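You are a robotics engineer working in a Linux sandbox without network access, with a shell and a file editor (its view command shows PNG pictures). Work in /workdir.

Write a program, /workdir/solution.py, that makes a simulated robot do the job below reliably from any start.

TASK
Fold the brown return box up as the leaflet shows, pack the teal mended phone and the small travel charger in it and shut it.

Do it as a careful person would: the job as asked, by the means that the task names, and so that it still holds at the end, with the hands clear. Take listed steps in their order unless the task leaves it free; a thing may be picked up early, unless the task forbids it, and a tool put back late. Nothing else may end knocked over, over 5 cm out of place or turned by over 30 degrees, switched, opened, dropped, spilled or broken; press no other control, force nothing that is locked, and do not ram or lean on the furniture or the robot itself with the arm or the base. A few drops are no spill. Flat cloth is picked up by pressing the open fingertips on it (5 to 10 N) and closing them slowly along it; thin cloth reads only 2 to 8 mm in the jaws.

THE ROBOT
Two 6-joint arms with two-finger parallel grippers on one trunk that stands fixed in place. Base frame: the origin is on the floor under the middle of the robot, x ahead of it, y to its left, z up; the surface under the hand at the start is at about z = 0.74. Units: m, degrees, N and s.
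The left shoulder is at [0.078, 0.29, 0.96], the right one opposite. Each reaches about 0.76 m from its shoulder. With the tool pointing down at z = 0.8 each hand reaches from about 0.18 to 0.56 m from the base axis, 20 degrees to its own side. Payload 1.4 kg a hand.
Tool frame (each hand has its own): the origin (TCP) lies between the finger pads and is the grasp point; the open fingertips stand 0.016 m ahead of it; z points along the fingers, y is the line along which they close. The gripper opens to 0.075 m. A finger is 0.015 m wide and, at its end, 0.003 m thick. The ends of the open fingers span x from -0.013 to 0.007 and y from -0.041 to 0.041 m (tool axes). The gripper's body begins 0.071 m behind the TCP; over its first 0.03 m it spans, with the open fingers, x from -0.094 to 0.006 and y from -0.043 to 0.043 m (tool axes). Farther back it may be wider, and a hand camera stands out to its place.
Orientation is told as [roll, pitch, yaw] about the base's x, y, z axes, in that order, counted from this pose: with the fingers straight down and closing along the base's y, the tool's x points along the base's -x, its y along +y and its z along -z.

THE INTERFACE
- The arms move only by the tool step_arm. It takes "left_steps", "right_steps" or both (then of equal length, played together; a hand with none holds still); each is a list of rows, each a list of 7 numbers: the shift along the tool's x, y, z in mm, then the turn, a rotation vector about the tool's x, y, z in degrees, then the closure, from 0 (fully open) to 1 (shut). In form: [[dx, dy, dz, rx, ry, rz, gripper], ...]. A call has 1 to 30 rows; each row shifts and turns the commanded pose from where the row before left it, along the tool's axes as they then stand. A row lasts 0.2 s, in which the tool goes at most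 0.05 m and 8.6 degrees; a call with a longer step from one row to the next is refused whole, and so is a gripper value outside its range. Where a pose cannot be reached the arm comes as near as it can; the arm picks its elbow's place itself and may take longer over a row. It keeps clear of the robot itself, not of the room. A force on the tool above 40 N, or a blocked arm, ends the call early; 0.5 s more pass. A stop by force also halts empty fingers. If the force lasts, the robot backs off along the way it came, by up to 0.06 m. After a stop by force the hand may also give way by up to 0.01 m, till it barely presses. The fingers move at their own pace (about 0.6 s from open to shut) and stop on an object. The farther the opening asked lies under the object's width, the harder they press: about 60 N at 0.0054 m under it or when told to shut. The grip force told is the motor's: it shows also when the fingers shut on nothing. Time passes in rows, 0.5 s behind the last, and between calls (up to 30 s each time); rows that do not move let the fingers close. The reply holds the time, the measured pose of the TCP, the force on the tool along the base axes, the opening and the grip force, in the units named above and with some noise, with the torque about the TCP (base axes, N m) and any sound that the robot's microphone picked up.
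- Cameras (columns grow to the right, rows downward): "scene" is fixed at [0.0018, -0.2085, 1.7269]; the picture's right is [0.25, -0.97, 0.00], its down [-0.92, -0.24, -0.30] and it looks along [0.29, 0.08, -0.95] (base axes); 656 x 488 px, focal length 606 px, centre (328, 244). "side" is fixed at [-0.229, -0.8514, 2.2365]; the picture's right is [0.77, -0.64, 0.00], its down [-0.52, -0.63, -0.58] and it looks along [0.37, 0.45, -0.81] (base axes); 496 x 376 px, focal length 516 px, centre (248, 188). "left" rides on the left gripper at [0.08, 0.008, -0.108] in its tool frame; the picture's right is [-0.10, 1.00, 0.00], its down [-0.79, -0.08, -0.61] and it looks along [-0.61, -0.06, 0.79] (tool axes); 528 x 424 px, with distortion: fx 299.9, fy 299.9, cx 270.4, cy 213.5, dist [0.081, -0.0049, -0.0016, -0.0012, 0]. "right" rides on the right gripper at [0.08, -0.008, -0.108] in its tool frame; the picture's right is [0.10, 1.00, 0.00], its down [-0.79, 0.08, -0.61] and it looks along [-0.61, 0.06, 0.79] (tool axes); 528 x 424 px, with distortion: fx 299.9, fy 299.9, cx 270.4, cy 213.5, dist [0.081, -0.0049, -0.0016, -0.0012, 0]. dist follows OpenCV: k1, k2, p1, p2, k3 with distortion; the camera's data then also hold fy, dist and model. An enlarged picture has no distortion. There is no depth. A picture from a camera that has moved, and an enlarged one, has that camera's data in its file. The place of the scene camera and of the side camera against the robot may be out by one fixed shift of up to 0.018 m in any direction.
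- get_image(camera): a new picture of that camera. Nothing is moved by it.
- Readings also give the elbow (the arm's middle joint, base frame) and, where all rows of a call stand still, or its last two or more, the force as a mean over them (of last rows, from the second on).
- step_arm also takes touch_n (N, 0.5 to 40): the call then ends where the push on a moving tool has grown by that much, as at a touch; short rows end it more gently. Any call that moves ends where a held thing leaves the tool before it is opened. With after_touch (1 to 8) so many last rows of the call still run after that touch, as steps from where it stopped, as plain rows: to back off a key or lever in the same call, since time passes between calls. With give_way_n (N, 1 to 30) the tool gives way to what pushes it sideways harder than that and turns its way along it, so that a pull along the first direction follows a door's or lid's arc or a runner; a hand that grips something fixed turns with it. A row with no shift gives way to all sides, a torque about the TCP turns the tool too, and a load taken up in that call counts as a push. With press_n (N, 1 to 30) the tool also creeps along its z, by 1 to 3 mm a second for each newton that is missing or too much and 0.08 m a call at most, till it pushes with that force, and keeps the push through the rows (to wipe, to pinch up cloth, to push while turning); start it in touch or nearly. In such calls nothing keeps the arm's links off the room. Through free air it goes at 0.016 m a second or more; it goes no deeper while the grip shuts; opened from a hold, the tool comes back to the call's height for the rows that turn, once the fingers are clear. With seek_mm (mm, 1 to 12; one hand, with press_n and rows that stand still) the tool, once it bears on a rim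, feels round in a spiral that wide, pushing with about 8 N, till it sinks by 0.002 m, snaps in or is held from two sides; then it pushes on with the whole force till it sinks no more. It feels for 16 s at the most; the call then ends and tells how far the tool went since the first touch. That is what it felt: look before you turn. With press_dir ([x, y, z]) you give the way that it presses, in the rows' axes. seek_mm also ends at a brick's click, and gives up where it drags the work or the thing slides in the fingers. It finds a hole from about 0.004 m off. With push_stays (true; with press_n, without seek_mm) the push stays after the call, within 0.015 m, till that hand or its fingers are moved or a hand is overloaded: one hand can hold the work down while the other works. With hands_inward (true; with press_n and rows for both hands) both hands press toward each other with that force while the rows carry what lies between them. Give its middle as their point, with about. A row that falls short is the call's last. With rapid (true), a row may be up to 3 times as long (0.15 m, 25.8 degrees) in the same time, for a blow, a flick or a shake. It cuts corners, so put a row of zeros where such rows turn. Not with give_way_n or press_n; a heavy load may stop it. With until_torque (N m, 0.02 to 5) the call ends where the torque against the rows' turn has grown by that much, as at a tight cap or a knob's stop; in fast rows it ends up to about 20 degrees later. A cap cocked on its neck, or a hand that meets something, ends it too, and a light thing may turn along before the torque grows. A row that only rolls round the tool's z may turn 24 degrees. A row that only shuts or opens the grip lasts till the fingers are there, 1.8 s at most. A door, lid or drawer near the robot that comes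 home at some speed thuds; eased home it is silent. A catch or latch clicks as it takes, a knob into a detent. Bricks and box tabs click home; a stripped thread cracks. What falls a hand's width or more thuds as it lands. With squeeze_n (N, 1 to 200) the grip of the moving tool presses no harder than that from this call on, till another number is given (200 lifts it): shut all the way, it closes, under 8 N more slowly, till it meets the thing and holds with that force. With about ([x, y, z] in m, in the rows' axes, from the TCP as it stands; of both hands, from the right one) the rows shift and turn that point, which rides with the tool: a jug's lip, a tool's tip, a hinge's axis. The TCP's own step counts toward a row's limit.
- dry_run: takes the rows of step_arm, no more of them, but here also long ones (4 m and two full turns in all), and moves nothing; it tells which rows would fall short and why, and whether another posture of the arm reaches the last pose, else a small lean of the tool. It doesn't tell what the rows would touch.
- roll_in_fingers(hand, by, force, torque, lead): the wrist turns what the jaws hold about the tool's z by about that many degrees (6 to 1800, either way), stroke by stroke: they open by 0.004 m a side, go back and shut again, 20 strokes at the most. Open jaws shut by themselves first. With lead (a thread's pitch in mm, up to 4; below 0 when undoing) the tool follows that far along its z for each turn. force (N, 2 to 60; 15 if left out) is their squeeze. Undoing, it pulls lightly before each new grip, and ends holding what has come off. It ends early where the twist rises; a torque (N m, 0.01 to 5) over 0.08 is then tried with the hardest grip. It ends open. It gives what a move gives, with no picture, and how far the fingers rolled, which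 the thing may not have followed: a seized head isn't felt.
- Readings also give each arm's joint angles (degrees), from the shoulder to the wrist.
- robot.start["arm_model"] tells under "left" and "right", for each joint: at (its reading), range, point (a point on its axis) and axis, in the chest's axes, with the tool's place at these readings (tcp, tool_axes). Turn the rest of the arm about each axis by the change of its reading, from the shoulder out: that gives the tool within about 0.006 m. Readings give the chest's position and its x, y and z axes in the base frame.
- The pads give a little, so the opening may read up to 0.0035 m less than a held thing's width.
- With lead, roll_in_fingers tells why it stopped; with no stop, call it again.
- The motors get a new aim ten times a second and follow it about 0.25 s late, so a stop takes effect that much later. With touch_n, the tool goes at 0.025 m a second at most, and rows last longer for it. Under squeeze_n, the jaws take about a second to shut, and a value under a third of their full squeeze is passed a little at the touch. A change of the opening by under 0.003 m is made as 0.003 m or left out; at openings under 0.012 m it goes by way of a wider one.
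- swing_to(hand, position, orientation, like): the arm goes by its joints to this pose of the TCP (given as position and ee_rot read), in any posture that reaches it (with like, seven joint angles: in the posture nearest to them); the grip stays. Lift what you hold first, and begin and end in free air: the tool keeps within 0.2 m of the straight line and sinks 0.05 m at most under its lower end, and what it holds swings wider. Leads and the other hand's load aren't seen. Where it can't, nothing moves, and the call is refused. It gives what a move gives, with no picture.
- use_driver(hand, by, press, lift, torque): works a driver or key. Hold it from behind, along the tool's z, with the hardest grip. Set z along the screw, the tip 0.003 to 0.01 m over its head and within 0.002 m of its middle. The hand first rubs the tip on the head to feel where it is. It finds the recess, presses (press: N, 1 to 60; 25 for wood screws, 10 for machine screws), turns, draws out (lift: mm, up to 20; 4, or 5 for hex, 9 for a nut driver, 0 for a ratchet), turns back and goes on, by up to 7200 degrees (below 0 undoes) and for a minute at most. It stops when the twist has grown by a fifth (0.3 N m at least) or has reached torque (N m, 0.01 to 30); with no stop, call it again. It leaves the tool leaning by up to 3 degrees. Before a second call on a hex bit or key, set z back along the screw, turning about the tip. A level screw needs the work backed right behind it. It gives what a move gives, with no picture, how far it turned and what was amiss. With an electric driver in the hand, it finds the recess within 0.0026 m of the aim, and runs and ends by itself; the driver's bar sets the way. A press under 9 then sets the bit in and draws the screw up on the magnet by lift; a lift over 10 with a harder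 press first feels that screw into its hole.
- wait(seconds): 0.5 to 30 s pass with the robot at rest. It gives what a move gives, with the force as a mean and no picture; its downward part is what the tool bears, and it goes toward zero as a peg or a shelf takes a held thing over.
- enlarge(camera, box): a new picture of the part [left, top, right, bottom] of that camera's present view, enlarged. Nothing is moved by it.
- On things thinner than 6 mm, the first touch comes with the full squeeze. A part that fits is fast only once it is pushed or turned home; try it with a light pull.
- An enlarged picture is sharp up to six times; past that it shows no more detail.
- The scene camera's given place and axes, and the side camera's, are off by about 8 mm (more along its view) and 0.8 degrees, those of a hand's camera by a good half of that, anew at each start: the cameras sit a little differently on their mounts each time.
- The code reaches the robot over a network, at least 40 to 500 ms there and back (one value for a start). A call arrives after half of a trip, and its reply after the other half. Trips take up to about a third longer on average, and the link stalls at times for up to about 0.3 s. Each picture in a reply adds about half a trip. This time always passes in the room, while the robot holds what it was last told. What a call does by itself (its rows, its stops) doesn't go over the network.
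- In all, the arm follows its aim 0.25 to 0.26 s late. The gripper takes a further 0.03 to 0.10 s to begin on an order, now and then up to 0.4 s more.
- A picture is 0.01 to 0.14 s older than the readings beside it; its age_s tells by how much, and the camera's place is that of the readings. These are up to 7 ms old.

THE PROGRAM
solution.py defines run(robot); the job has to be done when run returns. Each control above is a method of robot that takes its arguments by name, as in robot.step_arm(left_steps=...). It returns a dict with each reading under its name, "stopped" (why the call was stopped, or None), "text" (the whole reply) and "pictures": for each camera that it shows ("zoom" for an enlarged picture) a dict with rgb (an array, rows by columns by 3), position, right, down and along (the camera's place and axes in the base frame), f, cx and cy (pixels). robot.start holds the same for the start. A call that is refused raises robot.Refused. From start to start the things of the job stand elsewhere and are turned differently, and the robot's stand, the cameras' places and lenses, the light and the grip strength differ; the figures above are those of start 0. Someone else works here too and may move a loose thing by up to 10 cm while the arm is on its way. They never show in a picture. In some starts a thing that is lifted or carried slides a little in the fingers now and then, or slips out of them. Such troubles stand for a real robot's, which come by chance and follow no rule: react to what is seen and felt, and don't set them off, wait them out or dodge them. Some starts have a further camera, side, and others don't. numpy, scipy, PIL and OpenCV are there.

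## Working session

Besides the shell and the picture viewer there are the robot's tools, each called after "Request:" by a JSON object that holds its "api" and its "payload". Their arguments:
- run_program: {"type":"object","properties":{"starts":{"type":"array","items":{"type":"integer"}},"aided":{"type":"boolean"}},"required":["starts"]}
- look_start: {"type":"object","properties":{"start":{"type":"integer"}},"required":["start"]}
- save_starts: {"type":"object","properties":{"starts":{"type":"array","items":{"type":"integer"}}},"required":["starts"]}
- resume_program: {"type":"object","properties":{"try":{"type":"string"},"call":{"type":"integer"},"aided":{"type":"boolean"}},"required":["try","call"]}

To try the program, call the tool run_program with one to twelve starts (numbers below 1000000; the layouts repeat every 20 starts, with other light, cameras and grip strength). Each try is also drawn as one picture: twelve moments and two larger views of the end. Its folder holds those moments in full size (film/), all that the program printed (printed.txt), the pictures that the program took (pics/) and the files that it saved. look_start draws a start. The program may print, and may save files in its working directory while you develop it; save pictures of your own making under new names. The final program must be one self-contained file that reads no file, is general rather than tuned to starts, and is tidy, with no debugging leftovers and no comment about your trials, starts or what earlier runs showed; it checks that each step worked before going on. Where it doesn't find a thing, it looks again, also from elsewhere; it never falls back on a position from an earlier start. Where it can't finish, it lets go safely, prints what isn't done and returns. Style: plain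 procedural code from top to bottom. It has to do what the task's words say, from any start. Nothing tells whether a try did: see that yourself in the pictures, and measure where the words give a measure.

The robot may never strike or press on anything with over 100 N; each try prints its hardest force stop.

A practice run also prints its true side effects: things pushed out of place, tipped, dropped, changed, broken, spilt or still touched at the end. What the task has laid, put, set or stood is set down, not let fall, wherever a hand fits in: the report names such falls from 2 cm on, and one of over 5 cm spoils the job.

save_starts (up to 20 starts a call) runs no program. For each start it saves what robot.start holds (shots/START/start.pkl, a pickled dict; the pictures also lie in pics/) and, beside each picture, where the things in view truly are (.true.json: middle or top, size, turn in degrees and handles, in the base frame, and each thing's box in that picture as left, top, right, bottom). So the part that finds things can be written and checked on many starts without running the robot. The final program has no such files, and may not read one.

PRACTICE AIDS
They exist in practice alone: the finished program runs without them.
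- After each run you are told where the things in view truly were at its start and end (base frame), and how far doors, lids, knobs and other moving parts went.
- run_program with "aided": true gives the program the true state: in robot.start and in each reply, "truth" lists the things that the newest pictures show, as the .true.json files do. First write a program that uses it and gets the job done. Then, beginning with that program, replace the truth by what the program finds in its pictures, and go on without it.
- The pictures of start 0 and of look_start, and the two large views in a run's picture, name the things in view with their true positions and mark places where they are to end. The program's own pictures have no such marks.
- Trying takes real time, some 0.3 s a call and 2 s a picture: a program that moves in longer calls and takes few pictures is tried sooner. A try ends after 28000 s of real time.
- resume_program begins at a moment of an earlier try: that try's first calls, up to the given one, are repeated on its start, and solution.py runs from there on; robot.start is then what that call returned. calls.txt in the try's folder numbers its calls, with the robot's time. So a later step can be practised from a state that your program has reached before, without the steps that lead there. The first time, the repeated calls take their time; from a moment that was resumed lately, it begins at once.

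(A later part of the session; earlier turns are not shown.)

```bash
cd /workdir; cat src/a_core.py src/d_move.py
```

```text
import itertools
import re

import cv2
import numpy as np
from scipy.optimize import least_squares
from scipy.spatial.transform import Rotation

HANDS = ("left", "right")
DEG = np.pi / 180
UP = np.array([0.0, 0.0, 1.0])
BOARD_Z = 0.746          # the top of the work board; the calibration ties both arms to this plane
CARD = 0.0028            # thickness of the card

S = {}                   # all that the program has learnt so far


class GiveUp(Exception):
    """One try at a step has failed."""


class Unfinished(Exception):
    """The job cannot be finished."""


# ---------------------------------------------------------------- poses

def rx(a):
    c, s = np.cos(a), np.sin(a)
    return np.array([[1, 0, 0], [0, c, -s], [0, s, c]])


def ry(a):
    c, s = np.cos(a), np.sin(a)
    return np.array([[c, 0, s], [0, 1, 0], [-s, 0, c]])


def rz(a):
    c, s = np.cos(a), np.sin(a)
    return np.array([[c, -s, 0], [s, c, 0], [0, 0, 1]])


def rot(v):
    return cv2.Rodrigues(np.asarray(v, float))[0]


def rotvec(R):
    return Rotation.from_matrix(R).as_rotvec()


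def frame(R=np.eye(3), p=(0, 0, 0)):
    T = np.eye(4)
    T[:3, :3] = R
    T[:3, 3] = p
    return T


def inv(T):
    return frame(T[:3, :3].T, -T[:3, :3].T @ T[:3, 3])


def nudge(x):
    return frame(rot(x[3:]), x[:3])


def carry(T, X):
    return np.asarray(X) @ T[:3, :3].T + T[:3, 3]


def shifted(T, d):
    return frame(T[:3, :3], T[:3, 3] + d)


def unit(v):
    return np.asarray(v, float) / np.linalg.norm(v)


def norm(v):
    return float(np.linalg.norm(v))


def wrap(a):
    return (a + np.pi) % (2 * np.pi) - np.pi


def yaw_of(T):
    return np.arctan2(T[1, 0], T[0, 0])


def between(A, B, t):
    return frame(A[:3, :3] @ rot(t * rotvec(A[:3, :3].T @ B[:3, :3])), A[:3, 3] + t * (B[:3, 3] - A[:3, 3]))


def tool(fingers, camera_side):
    """Tool axes with the fingers along one direction and the hand camera toward another."""
    z = unit(fingers)
    x = unit(np.asarray(camera_side, float) - z * (z @ camera_side))
    return np.stack([x, np.cross(z, x), z], 1)


def toward(heading):
    return np.array([np.cos(heading * DEG), np.sin(heading * DEG), 0.0])


def leaning(heading, tilt, camera_heading):
    """Tool axes of a hand whose top leans toward one heading and whose camera stands toward another (degrees)."""
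    return rot(np.cross(UP, toward(heading)) * tilt * DEG) @ tool(-UP, toward(camera_heading))


# ---------------------------------------------------------------- the arms

ARM_FOOT = {"left": np.array([0.06, 0.3, 0.96]), "right": np.array([0.06, -0.3, 0.96])}
SHOULDER, UPPER_ARM, FOREARM, FOREARM_BEND, WRIST = 0.02, 0.264, 0.2522, 13.76 * DEG, 0.074
TCP = np.array([0.044, 0, 0.1663])                       # from the wrist's middle, tool axes
TIP = frame(p=(0, 0, 0.016))                             # the fingertips, from the TCP
POINT_DOWN = np.diag([-1.0, 1.0, -1.0])
LOWEST = np.array([-120, -30, 22, -86, -84, -115]) * DEG
HIGHEST = np.array([120, 110, 165, 86, 84, 115]) * DEG
STIFFNESS = np.array([80, 80, 80, 10, 10, 10.0])         # N m / rad
FRICTION = np.array([0.31, 0.3, 0.5, 0.51, 0.58, 0.6]) * DEG             # how far a joint trails its aim,
FRICTION_BY_LOAD = np.array([0, 0.083, 0.043, 0.32, 0.75, 0]) * DEG      # and how much farther for each N m of weight
WEIGHTS = np.array([14.7, 9.8, 4.9, 8.8])                # N, at the elbow, the wrist's two joints and the hand
FARTHEST_AIM = 0.135                                     # an arm that stays farther from its aim counts as blocked
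BACKLASH = np.array([0.18, 0.07, 0.05, 0.0, 0.07, 0.1]) * DEG


def links(hand, q):
    """Shoulder, elbow, the wrist's two joints and the TCP's pose at the joint angles q."""
    A = rz(q[0])
    shoulder = ARM_FOOT[hand] + A[:, 0] * SHOULDER
    elbow = shoulder + A @ ry(q[1])[:, 2] * UPPER_ARM
    pitch = elbow + A @ ry(q[1] + q[2] - FOREARM_BEND)[:, 2] * FOREARM
    B = A @ ry(q[1] + q[2] + q[3])
    wrist = pitch + B[:, 2] * WRIST
    R = B @ rx(q[4]) @ rz(q[5])
    return shoulder, elbow, pitch, wrist, frame(R, wrist + R @ TCP)


def forward(hand, q):
    return links(hand, q)[4]


def inverse(hand, T):
    W = T[:3, 3] - T[:3, :3] @ TCP - ARM_FOOT[hand]
    turn = np.arctan2(W[1], W[0])
    W, R = rz(-turn) @ W, rz(-turn) @ T[:3, :3]
    pitch = np.arctan2(R[0, 2], R[2, 2]) % (2 * np.pi)
    M = ry(-pitch) @ R
    x, z = W[0] - SHOULDER - WRIST * np.sin(pitch), W[2] - WRIST * np.cos(pitch)
    bend = np.arccos(np.clip((x * x + z * z - UPPER_ARM ** 2 - FOREARM ** 2) / (2 * UPPER_ARM * FOREARM), -1, 1))
    lift = np.arctan2(x, z) - np.arctan2(FOREARM * np.sin(bend), UPPER_ARM + FOREARM * np.cos(bend))
    bend += FOREARM_BEND
    return np.array([turn, lift, bend, pitch - lift - bend, np.arctan2(-M[1, 2], M[2, 2]), np.arctan2(-M[0, 1], M[0, 0])])


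def foot_error(hand, fix):
    foot = frame(p=ARM_FOOT[hand])
    return foot @ nudge(fix[6:12]) @ inv(foot)


def true_tip(hand, q, side=0.0, fix=None):
    """Where the fingertips truly are at these motor angles; side tells where each joint sits in its play."""
    fix = S[hand]["fix"] if fix is None else fix
    return foot_error(hand, fix) @ forward(hand, q + fix[:6] - BACKLASH * side) @ TIP


def joints_for(hand, T):
    fix = S[hand]["fix"]
    return inverse(hand, inv(foot_error(hand, fix)) @ T @ inv(TIP)) - fix[:6]


def joints_in_range(hand, T):
    """Joint angles for this pose; where the arm is too short or the wrist too bent, the hand tilts about its fingertips."""
    q = joints_for(hand, T)
    axis = rz(q[0])[:, 1]
    for tilt in np.arange(0.5, 40, 0.5):
        if q[2] > LOWEST[2] - DEG and q[3] < HIGHEST[3] + DEG:
            break
        q = joints_for(hand, frame(rot(-axis * tilt * DEG) @ T[:3, :3], T[:3, 3]))
    return np.clip(q, LOWEST - DEG, HIGHEST + DEG)


def camera_room(T):
    """How far the hand camera stays from the robot's shelf at this pose."""
    x, _, z = carry(T, (0.08, 0, -0.124))
    return max(x - 0.19, z - 0.9)


def joint_slack(hand, T):
    """How far, in degrees, the nearest joint stays from its end at this pose."""
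    q = joints_for(hand, T)
    return min((q - LOWEST).min(), (HIGHEST - q).min()) / DEG


def slack(hand, T):
    """The joints' slack, or less where the camera has little room; 2 mm of that count as a degree."""
    return min(joint_slack(hand, T), camera_room(T) / 0.002)


def play_side(hand):
    return np.tanh((S[hand]["aim"] - S[hand]["q"]) / (0.2 * DEG))


def tip(hand):
    return true_tip(hand, S[hand]["q"], play_side(hand))


def give(hand, q, force, point=None):
    """How far the soft joints give when the hand pushes with this force at this point (the fingertips if None)."""
    T = true_tip(hand, q)
    own = np.zeros(3) if point is None else carry(inv(T), point)
    return np.array([carry(true_tip(hand, q + e * 1e-5), own) - carry(T, own) for e in np.eye(6)]) @ force / 1e-5 / STIFFNESS


def friction(hand, q):
    def energy(q):
        _, elbow, pitch, wrist, T = links(hand, q)
        return WEIGHTS @ (elbow[2], pitch[2], wrist[2], carry(T, (-0.04, 0, -0.1))[2])

    return FRICTION + FRICTION_BY_LOAD * np.abs(np.array([energy(q + e * 1e-4) for e in np.eye(6)]) - energy(q)) / 1e-4


def read_pose(reply, hand):
    R = Rotation.from_euler("xyz", reply[hand + "_ee_rot"], degrees=True).as_matrix() @ POINT_DOWN
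    return frame(R, reply[hand + "_position"])


def note(reply):
    S["reply"] = reply
    S["clicks"] = S.get("clicks", 0) + "".join(re.findall(r"heard:.*", reply["text"])).count("click")
    for hand in HANDS:
        S[hand]["q"] = inverse(hand, read_pose(reply, hand))
        S[hand]["width"] = reply[hand + "_width"]


def swing(hand, T):
    """A free move to an absolute pose, after which the arm's aim is known exactly."""
    q = joints_for(hand, T)
    pose = forward(hand, q)
    angles = Rotation.from_matrix(pose[:3, :3] @ POINT_DOWN).as_euler("xyz", degrees=True)
    note(S["robot"].swing_to(hand=hand, position=pose[:3, 3].tolist(), orientation=angles.tolist()))
    S[hand].update(aim=q, goal=T, astray=False, load=np.zeros(6))


def rows_between(hand, a, b, parts, grip):
    poses = [forward(hand, q) for q in np.linspace(a, b, parts + 1)]
    steps = [inv(A) @ B for A, B in zip(poses, poses[1:])]
    return [[*(D[:3, 3] * 1000).tolist(), *(rotvec(D[:3, :3]) / DEG).tolist(), float(grip)] for D in steps]


def short_rows(text):
    """The numbers of the rows that a reply names as out of reach."""
    return [int(n) for rows in re.findall(r"(?:fall short|as far as the arm can): row ([\d, ]+)", text) for n in rows.split(",")]


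def send(aims, grips=None, **options):
    """Play lists of joint aims, one row each, or more where a row would be too long."""
    count = max(len(a) for a in aims.values())
    done = 0
    while done < count:
        rows, owner = {hand: [] for hand in aims}, []
        for i in range(done, count):
            ends = {hand: np.clip(a[min(i, len(a) - 1)], LOWEST - DEG, HIGHEST + DEG) for hand, a in aims.items()}
            steps = [inv(forward(hand, S[hand]["aim"])) @ forward(hand, q) for hand, q in ends.items()]
            parts = int(max(max(norm(D[:3, 3]) / 0.045, norm(rotvec(D[:3, :3])) / (7.8 * DEG)) for D in steps)) + 1
            if owner and len(owner) + parts > 30:
                break
            for hand, q in ends.items():
                if grips and hand in grips:
                    S[hand]["grip"] = grips[hand][min(i, len(grips[hand]) - 1)]
                rows[hand] += rows_between(hand, S[hand]["aim"], q, parts, S[hand]["grip"])
                S[hand]["aim"] = q
            owner += [i] * parts
        was = {h: S[h]["q"] for h in HANDS}
        reply = S["robot"].step_arm(**{hand + "_steps": r for hand, r in rows.items()}, **options)
        note(reply); log(aims, was)
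        done = owner[-1] + 1
        if reply["stopped"]:
            if not S.get("quiet"): print("STOP", where(), reply["stopped"][11:70])
            others = {hand: [S[hand]["aim"]] * 3 for hand in HANDS if hand not in aims and S[hand]["load"].any()}
            for hand in HANDS:
                S[hand].update(aim=S[hand]["q"], astray=True)
            if "left the tool" not in reply["stopped"]:
                for hand in HANDS:
                    S[hand]["load"] = np.zeros(6)
                raise GiveUp(reply["stopped"])
            if others:
                send(others)
            done = owner[min(int(re.search(r"row (\d+)", reply["stopped"])[1]), len(owner)) - 1]
        elif short_rows(reply["text"]):
            print("SHORT", where(), [l[:5] + re.sub("the arm would|short by| degrees", "", l[58:]) for l in reply["text"].splitlines() if "reach" in l])
            for hand in aims:
                S[hand].update(aim=S[hand]["q"] + S[hand]["load"], astray=True)
            if max(map(float, re.findall(r"short by ([\d.]+) m", reply["text"])), default=1) > 0.012:
                raise GiveUp("a hand could not get to its place")


def aims_along(hand, poses, pushes=None):
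    """Joint aims that lead the soft, rubbing joints through these poses; pushes lists (force, point) pairs for each."""
    arm = S[hand]
    side = np.clip((arm["aim"] - arm["q"] - arm["load"]) / friction(hand, arm["q"]), -1, 1)
    last, aims = arm["q"], []
    for i, T in enumerate(poses):
        q = joints_in_range(hand, T)
        arm["load"] = sum((give(hand, q, *p) for p in (pushes[i] if pushes else ())), np.zeros(6))
        side = np.clip(side + (q - last) / (0.12 * DEG), -1, 1)
        lead = (friction(hand, q) + BACKLASH) * side
        while norm((forward(hand, q + lead + arm["load"]) - forward(hand, q))[:3, 3]) > FARTHEST_AIM:
            arm["load"] = 0.97 * arm["load"]
        aims.append(q + lead + arm["load"])
        last = q
    arm["goal"] = poses[-1]
    return aims


def line(A, B, pace=0.02):
    turn = norm(rotvec(A[:3, :3].T @ B[:3, :3]))
    n = int(max(norm(B[:3, 3] - A[:3, 3]) / pace, turn / (7 * DEG))) + 1
    return [between(A, B, (i + 1) / n) for i in range(n)]


def route(hand, stations, pace=0.02):
    poses, last = [], tip(hand)
    for T in stations:
        poses += line(last, T, pace)
        last = T
    return poses


def follow(hand, poses, pushes=None, grip=None, rest=0, **options):
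    aims = aims_along(hand, poses, pushes)
    send({hand: aims + aims[-1:] * rest}, None if grip is None else {hand: np.atleast_1d(grip)}, **options)


def track(hand, poses, pushes, piece=3, most=7.0, grips=None, behind=1.0):
    """Follow a path against a load: after every few rows, what the joints lag behind is added to their aims.
    Where the fingertips are farther behind than is allowed, the path waits for them."""
    arm = S[hand]
    aims, extra = aims_along(hand, poses, pushes), np.zeros(6)
    limit = np.abs([give(hand, arm["q"], most * e) for e in np.eye(3)]).max(0) + 0.5 * DEG
    for i in range(0, len(poses), piece):
        part = aims[i:i + piece]
        T = poses[i + len(part) - 1]
        for gain in (0.7, 1, 1, 1, 1):
            send({hand: [a + extra for a in part]}, None if grips is None else {hand: grips[i:i + piece][-len(part):]})
            extra = np.clip(extra + gain * (joints_in_range(hand, T) + BACKLASH * play_side(hand) - arm["q"]), -limit, limit)
            if S.get("trace") == "polar" and "H" in S: polar(hand, S["H"], str(np.int32(np.round((tip(hand) - T)[:3, 3] @ S["H"][:3, :3] * 1000))))
            elif S.get("trace") in HANDS: trace(hand, T)
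            if norm((T - tip(hand))[:3, 3]) < behind:
                break
            part = part[-1:]
    arm["load"] = arm["load"] + extra


def ease_off(hand, poses):
    """Follow these poses while the push that the hand has built up fades away."""
    load = S[hand]["load"]
    aims = aims_along(hand, poses)
    send({hand: [a + load * share for a, share in zip(aims, np.linspace(1, 0, len(aims) + 1)[1:])]})


def settle(hand, T=None, within=0.0012):
    """Correct the aim until the fingertips rest at T."""
    arm = S[hand]
    T = arm["goal"] = arm["goal"] if T is None else T
    for allowed in (0.035, 0.016, 0.012):
        if norm(tip(hand)[:3, 3] - T[:3, 3]) < within:
            return True
        if norm(tip(hand)[:3, 3] - T[:3, 3]) > allowed:
            peek("blocked", hand); print("off", where(), (tip(hand) - T)[:3, 3] * 1000, arm["q"] / DEG, (arm["aim"] - arm["q"]) / DEG, (joints_for(hand, T) - arm["q"]) / DEG, allowed)
            raise GiveUp(f"something is in the way of the {hand} hand")
        error = joints_in_range(hand, T) + BACKLASH * play_side(hand) - arm["q"]
        lead = (arm["aim"] - arm["q"] - arm["load"]) * np.sign(error)
        lead = np.sign(error) * np.maximum(lead, 0.75 * friction(hand, arm["q"]))
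        off = np.abs(error) > np.array([0.06, 0.07, 0.08, 0.15, 0.15, 0.5]) * DEG
        rest = 0.5 * (arm["aim"] - arm["q"] - arm["load"])
        send({hand: [arm["q"] + arm["load"] + np.where(off, lead + error, rest)]})
    return norm(tip(hand)[:3, 3] - T[:3, 3]) < within


def go(hand, *stations, pace=0.03, grip=None, within=None):
    follow(hand, route(hand, stations, pace), grip=grip, rest=3 if within else 0)
    if within:
        settle(hand, within=within)


def push(hand, force, rows=3):
    """Push with the fingertips from where they are."""
    arm = S[hand]
    load = give(hand, arm["q"], force)
    aim = arm["q"] + load + friction(hand, arm["q"]) * np.clip(load / (0.5 * DEG), -1, 1)
    arm["load"] = load
    send({hand: list(np.linspace(arm["aim"], aim, rows + 1)[1:])})


def closure(width):
    return float(np.clip(1 - width / 0.075, 0, 1))


def set_grip(hand, closure, rows=3, **options):
    send({hand: [S[hand]["aim"]] * rows}, {hand: [closure]}, **options)


def begin(robot):
    S.clear()
    S["robot"] = robot
    for hand in HANDS:
        S[hand] = dict(fix=FIX_GUESS.copy(), grip=0.0, load=np.zeros(6), astray=True, views=[], apexes=[])
    note(robot.start)
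    for hand in HANDS:
        S[hand]["aim"] = S[hand]["q"]
        S[hand]["mount"] = inv(read_pose(robot.start, hand) @ TIP) @ camera_frame(robot.start["pictures"][hand])


# ---------------------------------------------------------------- ways of touching

def finger_corners(depth):
    """Corners of the shut fingers, from their end back to this depth (m)."""
    return np.vstack([corners((-6 - 0.9 * d, 6), (-2.3 - 0.18 * d, 2.3 + 0.18 * d), (-d,)) for d in (0, depth * 1000)])


def touching(R, point, way, depth=0.0):
    """The pose in which the shut fingers, coming along this way, just reach the plane through the point."""
    return frame(R, point - way * ((finger_corners(depth) @ R.T @ way).max() - 0.0007))


def drawn_back(T, distance):
    return T @ frame(p=(0, 0, -distance))


def least_slack(hand, poses):
    return min(slack(hand, T) for T in poses)


def is_clear(hand, poses):
    """Whether the arm can take these poses without meeting the robot's body or the other arm."""
    keys = [poses[i] for i in np.unique(np.linspace(0, len(poses) - 1, 14).astype(int))]
    way = list(np.linspace(S[hand]["aim"], joints_in_range(hand, above(keys[0], 0.16)), 7)) + [joints_for(hand, T) for T in keys]
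    rows = [rows_between(hand, a, b, 1, S[hand]["grip"])[0] for a, b in zip(way, way[1:])]
    text = S["robot"].dry_run(**{hand + "_steps": rows})["text"]
    if max(short_rows(text), default=0) > 6 and not S.get("quiet"): print("[" + re.findall(r"fall short.*?: (.*?);", text)[0][-14:] + "]", end=" ")
    return max(short_rows(text), default=0) <= 6


def first_clear(hand, plans, enough, least):
    """The first of these lists of poses that keeps the joints well off their ends, else the one that comes nearest."""
    rated = sorted(((min(least_slack(hand, poses), enough), poses) for poses in plans), key=lambda pair: -pair[0])
    return next((poses for margin, poses in rated if margin > least and is_clear(hand, poses)), None)


def best_of(hand, plans, enough=6):
    poses = first_clear(hand, plans, enough, -1)
    if poses is None:
        raise GiveUp(f"the {hand} hand cannot reach its work")
    return poses


def travel(hand, *stations, grip=None):
    """Go through free air; the wrist turns joint by joint, so that it stays within its range."""
    poses, last = [], tip(hand)
    for T in stations:
        a, b = joints_in_range(hand, last), joints_in_range(hand, T)
        n = int(max(np.abs(b - a).max() / (7 * DEG), norm(T[:3, 3] - last[:3, 3]) / 0.035)) + 1
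        for t in np.arange(1, n + 1) / n:
            P = true_tip(hand, a + t * (b - a))
            poses.append(shifted(P, UP * max(0, last[2, 3] + t * (T[2, 3] - last[2, 3]) - P[2, 3])))
        last = T
    follow(hand, poses, grip=grip)


def above(T, height):
    return shifted(T, UP * max(0, BOARD_Z + height - T[2, 3]))


def come_to(hand, T, grip, height=0.09, within=0.0015):
    """Rise, cross over and come down on T."""
    go(hand, above(tip(hand), height))
    travel(hand, above(T, height), grip=grip)
    go(hand, T, pace=0.02, within=within)


def withdraw(hand, grip=None):
    go(hand, above(tip(hand), 0.16))
    travel(hand, park(hand), grip=grip)
    swing(hand, park(hand))


def pin(hand, point, leans, force=18, brace=(0, 0, 0)):
    """Hold the card down at this point with the shut fingers, braced against a sideways push that is to come."""
    poses = best_of(hand, ([shifted(touching(R, point, -UP), UP * z) for z in (0.008, 0, 0.07)] for R in leans))
    come_to(hand, poses[0], 1.0, 0.07, 0.002)
    forces = np.r_[0, 0, 0, np.linspace(2, force, 6)]
    way = [between(poses[0], poses[1], min(1, (i + 1) / 3)) for i in range(len(forces))]
    follow(hand, way, [[(np.multiply(brace, f / force) - UP * f, None)] for f in forces], rest=2)


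def unpin(hand, away=UP * 0.02):
    T = tip(hand)
    ease_off(hand, [shifted(T, UP * z) for z in (0.001, 0.001, 0.002, 0.003)])
    go(hand, shifted(T, away), pace=0.01)


def turn_by_force(hand, poses, pushes, more, most, drift=lambda: np.zeros(3)):
    """Turn a panel with pushes that grow till the crease yields; the path waits for the fingertip.
    Each push is a force and its point; drift tells how far the card has crept. Returns by how much the pushes were raised."""
    points = np.array([point for (_, point), in pushes])
    own, reached = carry(inv(poses[0]), points[0]), -1
    while more <= most:
        crept = drift()
        i = np.linalg.norm(points + crept - carry(tip(hand), own), axis=1).argmin()
        if S.get("trace") in HANDS: print(i, round(more, 1), end=" "); trace(hand, poses[i])
        if S.get("trace") == "polar": polar(hand, S["H"], f"{i} {more:.1f} " + str(np.int32(np.round(((tip(hand) - poses[i])[:3, 3] - crept) @ S["H"][:3, :3] * 1000))) + str(np.int32(np.round(crept @ S["H"][:3, :2] * 1000))))
        if i == len(poses) - 1:
            print("f", round(more, 1), end=" ")
            return more
        more, reached = more + 0.7 * (i <= reached), max(i, reached)
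        ahead = np.minimum([i + 1, i + 2], len(poses) - 1)
        T = shifted(poses[ahead[1]], crept)
        follow(hand, [between(tip(hand), T, 0.5), T], [[(force + unit(force) * more, point + crept) for force, point in pushes[k]] for k in ahead])
    raise GiveUp("a crease does not yield")


def arc(H, R, angles, radii, along=0.0, depth=0.0):
    """Poses of the shut fingers against a panel's outer face as it turns about the crease H, and the face's normals."""
    poses, normals = [], []
    for angle, radius in zip(angles, np.broadcast_to(radii, len(angles))):
        P = H @ frame(ry(-angle * DEG))
        poses.append(touching(R, carry(P, (radius, along, -CARD / 2)), P[:3, 2], depth))
        normals.append(P[:3, 2])
    return poses, normals


def panel_way(H, R, length, peak, righting, along=0.0):
    """Poses and pushes that turn a panel of this length up to the peak. The hand begins with the axes R and rights itself
    as the panel rises, so that the panel's edge rides on the fingers for as long as it can."""
    poses, pushes = [], []
    for angle in np.linspace(28, peak, int((peak - 28) / 5)):
        turn = np.clip(angle - 30, 0, righting)
        radius = length - np.interp(angle - righting, (35, 90), (0.016, 0.012))
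        (T,), _ = arc(H, rot(-H[:3, 1] * turn * DEG) @ R, [angle], radius, along, length - radius)
        force = np.interp(angle, (28, 55, 150), (0.01, 0.095, 0.11)) / np.interp(angle - turn, (45, 60), (length, radius))
        poses.append(T)
        pushes.append([(H[:3, :3] @ ry(-(angle + 5) * DEG) @ UP * force, T[:3, 3])])
    return poses, pushes


def fold_panel(hand, name, H, R, length, peak, along=0.0):
    """Fold a panel whose edge lies on this hand's shut fingers, while the other hand pins the card beside it.
    A first stroke breaks the crease; the second goes far past the mark, since the card springs back."""
    pinned = tip(other(hand))
    S["H"] = H

    def drift():
        return H[:3, 0] * ((tip(other(hand)) - pinned)[:3, 3] @ H[:3, 0])

    if S["angles"][name] < 33:
        first = carry(inv(H), tip(hand)[:3, 3])[0]
        angles = np.arange(8, 66, 5)
        poses, normals = arc(H, R, angles, np.interp(angles, (8, 50), (first, length - 0.012)), along)
        turn_by_force(hand, poses, [[(3.5 * unit(n - H[:3, 0] * np.interp(a, (20, 60), (0.3, 0))), T[:3, 3])] for a, n, T in zip(angles, normals, poses)], 0, 10, drift)
        peek("broken", hand)
        ease_off(hand, line(tip(hand), drawn_back(tip(hand), 0.04), 0.006))
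        go(hand, shifted(tip(hand), H[:3, 0] * 0.025), drawn_back(panel_way(H, R, length, peak, 0, along)[0][0], 0.03), pace=0.012)
    for righting in (58, 50, 42, 28, 14, 0):
        poses, pushes = panel_way(H, R, length, peak, righting, along)
        if least_slack(hand, poses) > 3 and is_clear(hand, [shifted(T, -H[:3, 0] * 0.02) for T in poses]):
            break
    go(hand, shifted(poses[0], drift()), pace=0.01, within=0.003)
    print("r", righting, end=" ")
    expect({name: 0.53 * peak}, (name,))
    turn_by_force(hand, poses, pushes, 0, 7, drift)
    print("c", round(drift() @ H[:3, 0] * 1000), end=" ")
    peek("peak", hand)
    T = frame(poses[-1][:3, :3], carry(H, (0, along, length + 0.008)) + drift())
    ease_off(hand, line(tip(hand), T, 0.004))
    go(hand, shifted(T, UP * 0.02 + H[:3, 0] * 0.03), pace=0.01)


def leans_of(hand, way, tilts):
    """Tool axes that lean toward this heading with the fingers closing that way, or turned a little from it."""
    return [leaning(way + off, tilt, way + off + (90 if hand == "left" else -90))
            for tilt in tilts for off in (0, -15, 15, -28)]


def opening(hand):
    """How far a hand has to open to come free: card that is not locked yet springs after the fingers."""
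    width = S[hand]["width"]
    if width < 0.001:
        return 0.0
    return width + 0.014 if "front" in S["caught"] and S[hand]["grip"] == 1 else max(width + 0.014, 0.055)


def clear_hands():
    """Take the load off both hands, let go of the box and park them; the hand that pins it goes last."""
    busy = [hand for hand in HANDS if S[hand]["astray"] or norm((tip(hand) - park(hand))[:3, 3]) > 0.03]
    busy.sort(key=lambda hand: norm(S[hand]["load"]))
    letting_go = (lambda hand: ease_off(hand, [tip(hand)] * 2),
                  lambda hand: set_grip(hand, closure(opening(hand)), squeeze_n=200),
                  lambda hand: go(hand, drawn_back(tip(hand), 0.075), pace=0.012),
                  lambda hand: go(hand, shifted(above(tip(hand), 0.12), (max(0, 0.03 - camera_room(tip(hand))), 0, 0)), pace=0.015))
    parking = (withdraw, lambda hand: swing(hand, park(hand)))
    for hand, step in [*itertools.product(busy, letting_go), *itertools.product(busy, parking)]:
        try:
            step(hand)
        except (GiveUp, S["robot"].Refused):
            continue


def expect(angles, *groups):
    """Note the angles that a step should leave behind, and which creases have to be searched for afterwards."""
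    S["angles"].update(angles)
    S["touched"] += groups or [(name,) for name in angles]


def look_at_box(states, margin):
    X = np.vstack([slab_corners(panel_moves(state)).reshape(-1, 3) for state in states])
    return read_card(look_closely(np.vstack([X + d for d in corners((-margin, margin), (-margin, margin), (0,))])))


def look_from_above(state, hand):
    middle = slab_corners(panel_moves(state)).mean((0, 1))
    way = heading(middle - ARM_FOOT[hand])
    views = [viewpoint(hand, middle, leaning(way + 180, tilt, way + 180), 0.34) for tilt in (0, 10, 20, 30, 40)]
    T = max(views, key=lambda T: min(slack(hand, T), 8))
    travel(hand, T, grip=0.0)
    follow(hand, [T] * 2)
    picture = read_card(look(hand))
    withdraw(hand)
    return picture


def observe(before):
    """Find the box as the last step should have left it, or as it was before; look farther and from elsewhere if need be."""
    guesses, helpers = [box_state(), before], []
    for margin, hand in ((25, None), (150, None), (25, "left"), (150, None), (25, "right")):
        picture = look_at_box(guesses, margin)
        if hand and (helpers or outline_match(picture, guesses[0])[0] < 0.9 or outline_match(picture, guesses[0])[1] < 0.7):
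            helpers = [look_from_above(guesses[0], hand)]
        turns = range(-24, 25, 3) if margin < 100 else range(-90, 91, 5)
        pictures = [picture] + helpers * (margin < 100)
        states = [fit_state(pictures, shift_roughly(picture, guess, turns), S["touched"]) for guess in guesses]
        state = max(states, key=lambda state: agreement(pictures, state) + 40 * (state is states[0]))
        match, seen = outline_match(picture, state)
        report(pictures, state, match, seen)
        if margin < 100 and match > 0.87 and (seen > 0.7 or helpers):
            S["box"] = lying(state["x"] / 1000, state["y"] / 1000, state["yaw"] * DEG)
            S["angles"], S["touched"] = {name: state[name] for name in CREASES}, []
            return
        guesses = [{**guess, "x": state["x"], "y": state["y"], "yaw": state["yaw"]} for guess in [state] + guesses[:1]]
        if margin > 100:
            S["touched"] += [(name,) for name in CREASES if S["angles"][name] > 0 and name not in S["caught"] and (name,) not in S["touched"]]
    raise Unfinished("the box is not to be made out")


def until(what, done, step, tries=3):
    """Do a step and look at the outcome, again where it has not worked."""
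    for _ in range(tries):
        if done():
            return
        S["before"] = box_state()
        try:
            step()
        except GiveUp as trouble:
            print(f"Could not {what} this time: {trouble}")
            clear_hands()
        S["what"] = what
        observe(S["before"])
        ckpt(str(S["robot"].n))
    if not done():
        raise Unfinished(f"could not {what}")
```

```bash
cd /workdir; cat src/f_fold.py
```

```text
# ---------------------------------------------------------------- the steps of the leaflet

def slide_path(start, end, about):
    """Box poses from one to the other, turning about a point of the box; the lid never sweeps across the board's middle."""
    turn = yaw_of(end) - yaw_of(start)
    a, b = carry(start, about), carry(end, about)
    n = int(max(abs(turn) / (4 * DEG), norm(b - a) / 0.008)) + 1
    return [frame(rz(yaw_of(start) + t * turn), a + t * (b - a)) @ frame(p=-np.asarray(about)) for t in np.linspace(0, 1, n + 1)]


def side_station(side):
    """Where the box lies along the board's left edge, with this side on the board and the other jutting over the edge."""
    return station(-90, 0.38, 0.06, 0.07) if side == "right" else station(90, 0.42, 0.1, 0.07)


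def drag_by_slot(goal):
    """Slide one fingertip over the card till it drops into a slot, and draw the flat blank along by it."""
    width = 0.05
    sweep = [(-0.051, 0.006), (-0.051, 0.003)] + [(v, 0.001) for v in (-0.051, -0.051)] + [(v, 0) for v in np.linspace(-0.052, -0.064, 9)]
    lead = frame(rz(np.clip(yaw_of(goal) - yaw_of(S["box"]), -7 * DEG, 7 * DEG)), (0, -0.0556, 0)) @ frame(p=(0, 0.0556, 0))
    way = slide_path(S["box"] @ frame(p=(0, -0.006, 0)), goal @ lead, (0, 0.04, 0))

    def plan(slot, camera, roll):
        R = tool((0, np.sin(roll), -np.cos(roll)), (camera, 0, 0))
        hold = frame(R, np.sign(roll) * np.array([0, np.cos(roll), np.sin(roll)]) * (width / 2 + 0.0012))
        return [S["box"] @ frame(p=(slot, v, z)) @ hold for v, z in sweep] + [B @ frame(p=(slot, -0.0556, -0.002)) @ hold for B in way]

    poses = best_of("left", (plan(slot, camera, roll * DEG) for roll in (8, -8, 15, -15, 22, -22) for slot in (0.045, -0.045) for camera in (1, -1)))
    come_to("left", poses[0], closure(width), within=0.001)
    pushes = [[(in_section(force), None)] for force in [(0, 0), (0, -1), (0, -2)] + [(-1.5, -2.5)] * 9]
    track("left", poses[1:len(sweep)], pushes, most=3)
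    peek("slot", "left")
    S["box"] = goal
    drag = poses[len(sweep):]
    pushes = [[(2 * unit((B - A)[:3, 3]) - UP * 3, None)] for A, B in zip(poses[len(sweep) - 1:], drag)]
    track("left", drag, pushes, piece=len(drag), most=3, behind=0.005)
    unpin("left")
    withdraw("left")


def wall_holds():
    """Ways to hold the walls that stand by their faces, in the box's axes."""
    for side, s in SIDES.items():
        name = side + " side"
        if S["angles"][name] > 45:
            point = carry(placed(name, np.eye(4)), (s * 0.1035, -0.005, 0))
            for lean in {max(S["angles"][name], 72), max(S["angles"][name], 84), 92}:
                down = -(flat_crease(name) @ frame(ry(-lean * DEG)))[:3, 0]
                for camera, aside in ((1, 0), (-1, 0), (-1, 18), (1, 10 if S["angles"]["back"] > 20 else 18)):
                    yield frame(rx(-camera * aside * DEG) @ tool(down, (0, camera, 0)), point)
    if S["angles"]["inner"] > 75:
        for way in (0, 180):
            for aside in (0, 15, 30):
                yield frame(leaning(way, aside, way), (0, -0.0581, 0.02))


def slide_box(goal, width=0.032):
    """Take the box by a standing wall and slide it toward the goal, as far as one hold allows."""
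    way = slide_path(S["box"], goal, (0, 0, 0))
    options = []
    for hand in HANDS:
        for hold in wall_holds():
            poses = [drawn_back(way[0] @ hold, 0.035)] + [B @ hold for B in way]
            slacks = np.minimum.accumulate([slack(hand, T) for T in poses])
            count = (slacks > 5).sum()
            if count > 2:
                options.append((count, min(slacks[count - 1], 25), hand, poses[:count]))
    for _, _, hand, poses in sorted(options, key=lambda o: o[:2], reverse=True):
        if is_clear(hand, poses):
            break
    else:
        raise GiveUp("no hand can take hold of the box")
    come_to(hand, poses[0], closure(width), 0.15)
    go(hand, poses[1], pace=0.012, within=0.0015)
    set_grip(hand, 1.0, rows=5, squeeze_n=25)
    S["box"] = way[len(poses) - 2]
    lifted = [shifted(T, UP * 0.007) for T in poses[1:]]
    for i in range(0, len(lifted), 6):
        follow(hand, lifted[i:i + 6])
        S["lag"] = max(S.get("lag", 0), norm((tip(hand) - S[hand]["goal"])[:3, 3]))
        if norm((tip(hand) - S[hand]["goal"])[:3, 3]) > 0.016 or S[hand]["width"] < 0.0008:
            raise GiveUp("the box does not come along")
    print("lag", round(S.pop("lag") * 1000), end=" ")
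    follow(hand, line(lifted[-1], poses[-1], 0.003), rest=2)
    settle(hand, within=0.004)
    set_grip(hand, closure(width - 0.005), rows=3, squeeze_n=200)
    go(hand, drawn_back(tip(hand), 0.04), pace=0.012)
    withdraw(hand)


def is_at(goal, within, turn):
    off = inv(goal) @ S["box"]
    return norm(off[:2, 3]) < within and abs(yaw_of(off)) < turn * DEG


def bring_box(goal, within=0.008, turn=4):
    until("move the box", lambda: is_at(goal, within, turn), lambda: slide_box(goal), 5)


def station(yaw, x, beyond, inside):
    """A pose of the box on the board: its turn, the x that suits the arms best, the least that its middle must lie
    beyond the board's near edge, and how far it lies inside the left edge."""
    return shifted(S["edge"] @ frame(rz(yaw * DEG), (max(x, S["near"] + beyond) - 0.4, -inside, 0)), UP * CARD / 2)


def tip_up(point, R):
    """Press what juts over the board's edge down to the table, so that the blank's other end rises."""
    T = touching(R, point, -UP)
    come_to("left", shifted(T, UP * 0.005), 1.0)
    follow("left", [shifted(T, -UP * z) for z in (-0.002, 0, 0.002, 0.004, 0.006, 0.007)], [[(-UP * f, None)] for f in (0, 0, 1, 2, 3, 4)], rest=2)


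def under_side(name, R, floor):
    """The way on which shut fingertips come under a side's edge and down on the floor there (m from the board's top)."""
    steps = ((0.055, 0.004), (0.044, 0.001), (0.031, 0.001)) if floor else ((0.061, 0.004), (0.046, 0.0035), (0.031, 0.003))
    return [touching(R, carry(crease(name), (r, 0, floor + z - CARD / 2)), -UP) for r, z in steps + ((0.031, -0.001),)]


def slip_under(hand, way):
    come_to(hand, way[0], 1.0)
    go(hand, way[1], way[2], pace=0.005)
    follow(hand, [way[3]] * 2, [[(-UP * f, None)] for f in (2, 4)], rest=1)


def raise_side(hand, name, R):
    """Turn a side up and well past upright, since it springs back."""
    H = crease(name)
    expect({}, (name,))
    fold_panel(hand, name, shifted(H, -H[:3, 0] * 0.001), R, 0.0395, 143)
    unpin(other(hand))
    for hand in HANDS:
        withdraw(hand)


def raise_inner_side(side):
    """Tip the blank over the board's edge, so that the right hand gets under the side that lies on the board."""
    name, far = side + " side", other(side) + " side"
    H = crease(name)
    out = heading(H[:3, 0])
    R, flat = leaning(out, 50, out - 90), S["angles"][name] < 20
    if flat:
        tip_up(carry(crease(far), (-0.009 if S["angles"][far] > 20 else 0.031, 0, CARD / 2)), leaning(out + 180, 5, out - 90))
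        peek("tipped", "left")
    slip_under("right", under_side(name, R, 0))
    peek("under", "right")
    if flat:
        unpin("left")
    pin("left", carry(H, (-0.075, 0, CARD / 2)), leans_of("left", out + 180, (40, 30)), 22, H[:3, 0] * 4)
    peek("pinned", "left", "right")
    raise_side("right", name, R)


def raise_outer_side(side):
    """The side that juts over the board's edge has room beneath it for the left hand's fingertips."""
    name = side + " side"
    H = crease(name)
    out, floor = heading(H[:3, 0]), -0.006 * (S["angles"][name] < 20)
    leans = (leaning(out + off, 54, out + off + 90) for off in (0, 10, 20, 30))
    way = best_of("left", (under_side(name, R, floor) + panel_way(H, R, 0.0395, 143, 58)[0] for R in leans), 12)
    pin("right", carry(H, (-0.08, -0.025 * np.sign(H[0, 1]), CARD / 2)), leans_of("right", out + 180, (42, 48)), 22, H[:3, 0] * 4)
    slip_under("left", way)
    peek("under", "left", "right")
    raise_side("left", name, way[0][:3, :3])


def fold_ear(side, end):
    """Sweep an ear round into the box with one finger, and pinch it against its side with the other, since it springs back."""
    name, wall = f"{side} {end} ear", side + " side"
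    peak = 168 if end == "back" else 155
    angles = np.r_[np.arange(min(S["angles"][name], 50) - 16, peak - 2, 6), peak, peak, peak]
    widths = np.interp(angles, (0, 70, 105, 150, 168), (0.014, 0.05, 0.05, 0.028, 0.0105))
    out, rear = crease(wall)[:3, 0], heading(S["box"][:3, 1])
    hinges = [crease(name, angles={wall: np.interp(a, (0, 40), (S["angles"][wall], 80))}) for a in angles]
    normals = [(H @ frame(ry(-a * DEG)))[:3, 2] for H, a in zip(hinges, angles)]

    def plan(lean, turn):
        poses = []
        for H, angle, width in zip(hinges, angles, widths):
            R = rot(np.cross(UP, out) * np.interp(angle, (30, 100), (lean, min(lean, 8))) * DEG)
            R = R @ leaning(rear, 32 if end == "back" else 20, rear + turn)
            radius = np.interp(angle, (40, 100), (0.037, 0.033))
            (T,), _ = arc(H, R, [angle], radius, -np.sign(H[2, 1]) * 0.002, np.interp(angle, (120, 168), (0.012, 0)))
            poses.append(shifted(T, R[:, 1] * np.sign(R[:, 1] @ out) * (width / 2 + 0.0012)))
        return [shifted(poses[0], normals[0] * (-0.014, -0.014, 0))] + poses

    start, *poses = best_of("left", (plan(lean, turn) for lean in (18, 10, 2, -6) for turn in (0, 15)))
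    come_to("left", start, closure(widths[0]), 0.075, 0.003)
    peek(name + " start", "left", "right")
    pushes = [[(n * np.interp(a, (-5, 15, 130, 165), (0, 2, 2, 0)), None)] for a, n in zip(angles, normals)]
    expect({name: 0.54 * peak}, (name,), (wall,))
    track("left", poses, pushes, most=3, grips=[closure(w) for w in widths], behind=0.01)
    peek(name + " peak", "left")
    back = np.nonzero(angles > 0.54 * peak - 12)[0][-4::-1]
    follow("left", [poses[i] for i in back], grip=[closure(w) for w in widths[back]])
    go("left", above(tip("left"), 0.06), pace=0.01)


def open_ears():
    return [(side, end) for end, least in (("back", 82), ("front", 71)) for side in SIDES if S["angles"][f"{side} {end} ear"] < least]


def fold_ears():
    ears = open_ears()
    for end, v in (("back", -82), ("front", -125)):
        sides = [side for side in SIDES if (side, end) in ears]
        if sides:
            pin("right", spot(0, v, 1.4), leans_of("right", heading(-S["box"][:3, 1]), (48, 55)), 20)
            for side in sides:
                fold_ear(side, end)
            withdraw("left")
            unpin("right")
    withdraw("right")


def side_hold(name, angle, lean=35, along=0.027):
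    """The left hand's pose when it holds a side at this angle, leaning toward the lid."""
    P = crease(name) @ frame(ry(-angle * DEG))
    back = S["box"][:3, 1]
    fingers = -P[:3, 0] * np.cos(lean * DEG) - back * np.sin(lean * DEG)
    return frame(tool(fingers, back), P[:3, 3] + P[:3, 0] * 0.019 + back * along)


def hold_upright(name, leans):
    """Take a side between the left hand's fingers and hold it upright."""
    def plan(first, lean):
        holds = [side_hold(name, angle, lean) for angle in np.linspace(max(S["angles"][name], first), 91, 5)]
        return [shifted(drawn_back(holds[0], 0.014), crease(name)[:3, :3] @ (0.008, 0, 0.03))] + holds

    poses = best_of("left", (plan(first, lean) for first in (74, 78, 82) for lean in leans))
    come_to("left", poses[0], closure(0.03), within=0.002)
    go("left", poses[1], pace=0.012, within=0.0015)
    set_grip("left", 1.0, rows=5, squeeze_n=40)
    follow("left", poses[2:], rest=2)
    settle("left")
    S["held"] = poses[-1]


def let_go():
    """Take the load off the left hand, open it and draw it back."""
    ease_off("left", [tip("left")] * 3)
    set_grip("left", closure(0.026))
    go("left", drawn_back(tip("left"), 0.045), pace=0.012)


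def on_inner_wall(front, top, inner, radius):
    """A point (v, z in mm) of the inner wall at these crease angles, and the normal of the wall's inner face."""
    angles = np.cumsum([front, top, inner]) * DEG
    point = np.array([-61.6, 0]) + np.array([39.1, 7, radius]) @ np.c_[-np.cos(angles), np.sin(angles)]
    return point, np.array([np.sin(angles[2]), np.cos(angles[2])])


def at_front(point, lean, offset=0.0, along=-30):
    """The right hand's pose, leaning outward, with the spot between its fingertips offset (mm) from this point."""
    out = heading(-S["box"][:3, 1])
    R = rot(np.cross(UP, toward(out)) * lean * DEG) @ leaning(out - 90, S["aside"], out - 90)
    across = S["box"][:3, :3] @ (0, np.cos(lean * DEG), np.sin(lean * DEG))
    return frame(R, spot(along, *point) + across * offset / 1000)


def in_section(vector):
    return S["box"][:3, :3] @ (0, *vector)


def lift_by_side(pitch):
    """With the left hand on a side, tilt the box so that its front (pitch below 0) or its lid comes off the board."""
    pivot = frame(S["box"][:3, :3], spot(0, -150 * np.sign(pitch)))
    go("left", pivot @ frame(rx(pitch * DEG)) @ inv(pivot) @ S["held"], pace=0.005, within=0.002)


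def bear_down(force=12):
    way = line(tip("left"), S["held"], 0.005)
    follow("left", way + way[-1:] * 4, [[(-UP * f, None)] for f in np.r_[np.zeros(len(way)), np.arange(1, 5) * force / 4]], rest=1)


def astride(keys, counts):
    """The right hand's way with its inner fingertip on the inner wall and the other outside the front wall.
    Each key holds the three crease angles, the tip's radius (mm), and the hand's lean and opening (mm)."""
    rows = np.vstack([keys[:1]] + [np.linspace(a, b, n + 1)[1:] for a, b, n in zip(keys, keys[1:], counts)])
    poses, pushes = [], []
    for *state, radius, lean, width in rows:
        point, normal = on_inner_wall(*state, radius)
        poses.append(at_front(point - normal * 2.2, lean, -width / 2 - 1))
        pushes.append([(in_section(normal) * 2.4, at_front(point - normal * 2.2, lean)[:3, 3])])
    return poses, pushes, [closure(row[5] / 1000) for row in rows]


def raise_front():
    """Push the front wall up against the held side's edge, and bend its top in over the ears."""
    S["aside"] = 15
    while S["aside"] < 30 and joint_slack("right", at_front((-53, 20), 0)) < 18:
        S["aside"] += 7.5
    print("aside", S["aside"], end=" ")
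    lift_by_side(-5)
    low = 2 + 5 * np.sin(S["aside"] * DEG)
    come_to("right", at_front((-170, low + 2), 52), 1.0)
    go("right", at_front((-130, low), 52), pace=0.006)
    peek("under", "right")
    bear_down()
    poses, pushes, grips = astride([(8, 0, 0, 22, 52, 0), (48, 5, 5, 20, 50, 0), (80, 6, 5, 19, 42, 44), (90, 6, 5, 19, 38, 44)], (9, 8, 3))
    track("right", poses, pushes, grips=grips, most=4)


def bend_top():
    S["box"] = shifted(S["box"], S["box"][:3, 1] * ((tip("left") - S["held"])[:3, 3] @ S["box"][:3, 1]))
    poses, pushes, _ = astride([(91, 6, 5, 19, 38, 44), (91, 16, 12, 19, 33, 44), (91, 58, 12, 19, 14, 44), (90, 72, 13, 19, 11, 44)], (3, 9, 3))
    S["push"] = 2.4 + turn_by_force("right", poses, pushes, 1.1, 11.6)


def roll_front():
    """Press the wall's top down over the ears, and squeeze the inner wall against the outer one."""
    poses, pushes, _ = astride([(90, 72, 13, 19, 11, 44), (90, 84, 14, 20, 10, 44)], (3,))
    turn_by_force("right", poses, pushes, S["push"] - 2.4, 15.6)
    ease_off("left", [tip("left")] * 2)
    go("left", shifted(tip("left"), -S["box"][:3, 0] * 0.012), pace=0.01)
    go("left", drawn_back(tip("left"), 0.06))
    peek("capped", "right")
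    ckpt("capped")
    slope_down()


def slope_down():
    poses, pushes, grips = astride([(90, 86, 14, 20, 10, 44), (90, 94, 14, 21, 6, 31)], (3,))
    follow("right", poses[1:], [[(unit(way) * S["push"], point)] for (way, point), in pushes[1:]], grips[1:])
    low = at_front((-49, 3 + 6 * np.sin(S["aside"] * DEG)), 0)
    for force in (3, 6, 10, 15):
        way = line(tip("right"), low, 0.003)
        follow("right", way, [[(-UP * f, None)] for f in np.linspace(S["push"], force, len(way) + 1)[1:]], rest=1)
        if tip("right")[2, 3] < low[2, 3] + 0.002:
            break
    peek("sloped", "right")
    ease_off("right", [frame(low[:3, :3], (*tip("right")[:2, 3], low[2, 3]))] * 2)
    for force in (25, 35, 45, 60):
        set_grip("right", 1.0, rows=8, squeeze_n=force)
        peek(f"squeeze {force} {S['right']['width'] * 1000:.1f}", "right")
        if S["right"]["width"] < 0.0105:
            break
        set_grip("right", closure(S["right"]["width"] + 0.004), squeeze_n=force)
    else:
        raise GiveUp("the inner wall does not go down")
    set_grip("right", closure(0.013), rows=4, squeeze_n=15)
    set_grip("right", 1.0, rows=6, squeeze_n=15)
    peek("squeezed", "right")


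def press_tabs_home():
    """While the right hand keeps the double wall shut, the left presses on its top till the tabs click into the slots."""
    held = tip("right")
    along = unit(np.cross(held[:3, 1], UP))
    along *= np.sign(along @ S["box"][:3, 0])
    middle = held[:3, 3] + along * ((S["box"][:3, 3] - held[:3, 3]) @ along)
    inward = np.cross(UP, along)
    for off in (0.0, -0.0025, 0.0025):
        ridge = np.r_[(middle + along * 0.056 + inward * off)[:2], BOARD_Z + 0.0415]
        T = touching(leaning(heading(along) + 75, 48, heading(along) + 180), ridge, -UP)
        go("left", above(shifted(tip("left"), inward * 0.02), 0.085))
        travel("left", above(shifted(T, inward * 0.07), 0.085), grip=1.0)
        go("left", shifted(T, UP * 0.007), pace=0.015, within=0.0015)
        follow("left", line(tip("left"), T, 0.003) + [T] * 3, [[(-UP * f, None)] for f in np.linspace(0, 8, len(line(tip("left"), T, 0.003)) + 3)], rest=1)
        for hand, force in (("left", 16), ("left", 24), ("right", 7), ("left", 29), ("right", 13), ("left", 33), ("right", 18)):
            if tip("left")[2, 3] < T[2, 3] - 0.013 or S["clicks"] >= 2:
                break
            follow(hand, [T if hand == "left" else held] * 2, [[(-UP * force, None)]] * 2, rest=1)
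            peek(f"press {hand} {force}", "left", "right")
        ease_off("right", [held] * 2)
        peek("snag0", "left", "right"); snap("snag0", 0.13, spot(0, 0, 50))
        unpin("left", inward * 0.075 + UP * 0.04)
        peek("snag1", "left", "right"); snap("snag1", 0.13, spot(0, 0, 50)); keep("snag_r", look("right"))
        if S["clicks"] >= 2:
            return


def push_side(name, along=0.044):
    """Push a side upright from outside with the left hand's shut fingers."""
    H = crease(name)
    back = heading(S["box"][:3, 1])
    sense = np.sign(H[:3, 1] @ S["box"][:3, 1])
    angles = np.r_[np.arange(50, 93, 6), 92, 92]
    poses = best_of("left", (arc(H, leaning(back, lean, camera), angles, 0.029, sense * along, 0.012)[0]
                             for lean in (44, 36) for camera in (back, back + 20, back + 45)))
    aside = S["box"][:3, 1] * 0.03
    go("left", above(shifted(tip("left"), aside), 0.075))
    travel("left", above(shifted(poses[0], aside), 0.075), grip=1.0)
    go("left", above(poses[0], 0.05), poses[0], pace=0.02, within=0.003)
    track("left", poses, [[(-H[:3, 0] * np.interp(a, (65, 80, 92), (0, 1.5, 1.5)), None)] for a in angles], most=2)


def fold_front():
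    S["clicks"] = 0
    expect({}, ("front", "top", "inner"), *((f"{side} {part}",) for side in SIDES for part in ("side", "front ear")))
    hold_upright("right side", (35, 30))
    raise_front()
    ckpt("upright")
    finish_front()


def finish_front():
    bend_top()
    peek("raised", "right")
    let_go()
    push_side("left side")
    peek("pushed", "right")
    ckpt("pushed")
    roll_front()
    ckpt("squeezed")
    press_tabs_home()
    locked = {"front": 90, "top": 89, "inner": 91, "left side": 89, "right side": 89, "left front ear": 90, "right front ear": 90}
    S["angles"].update(locked)
    if S["clicks"]:
        S["caught"], S["touched"] = set(locked), []
    withdraw("left")
    release_front()
```

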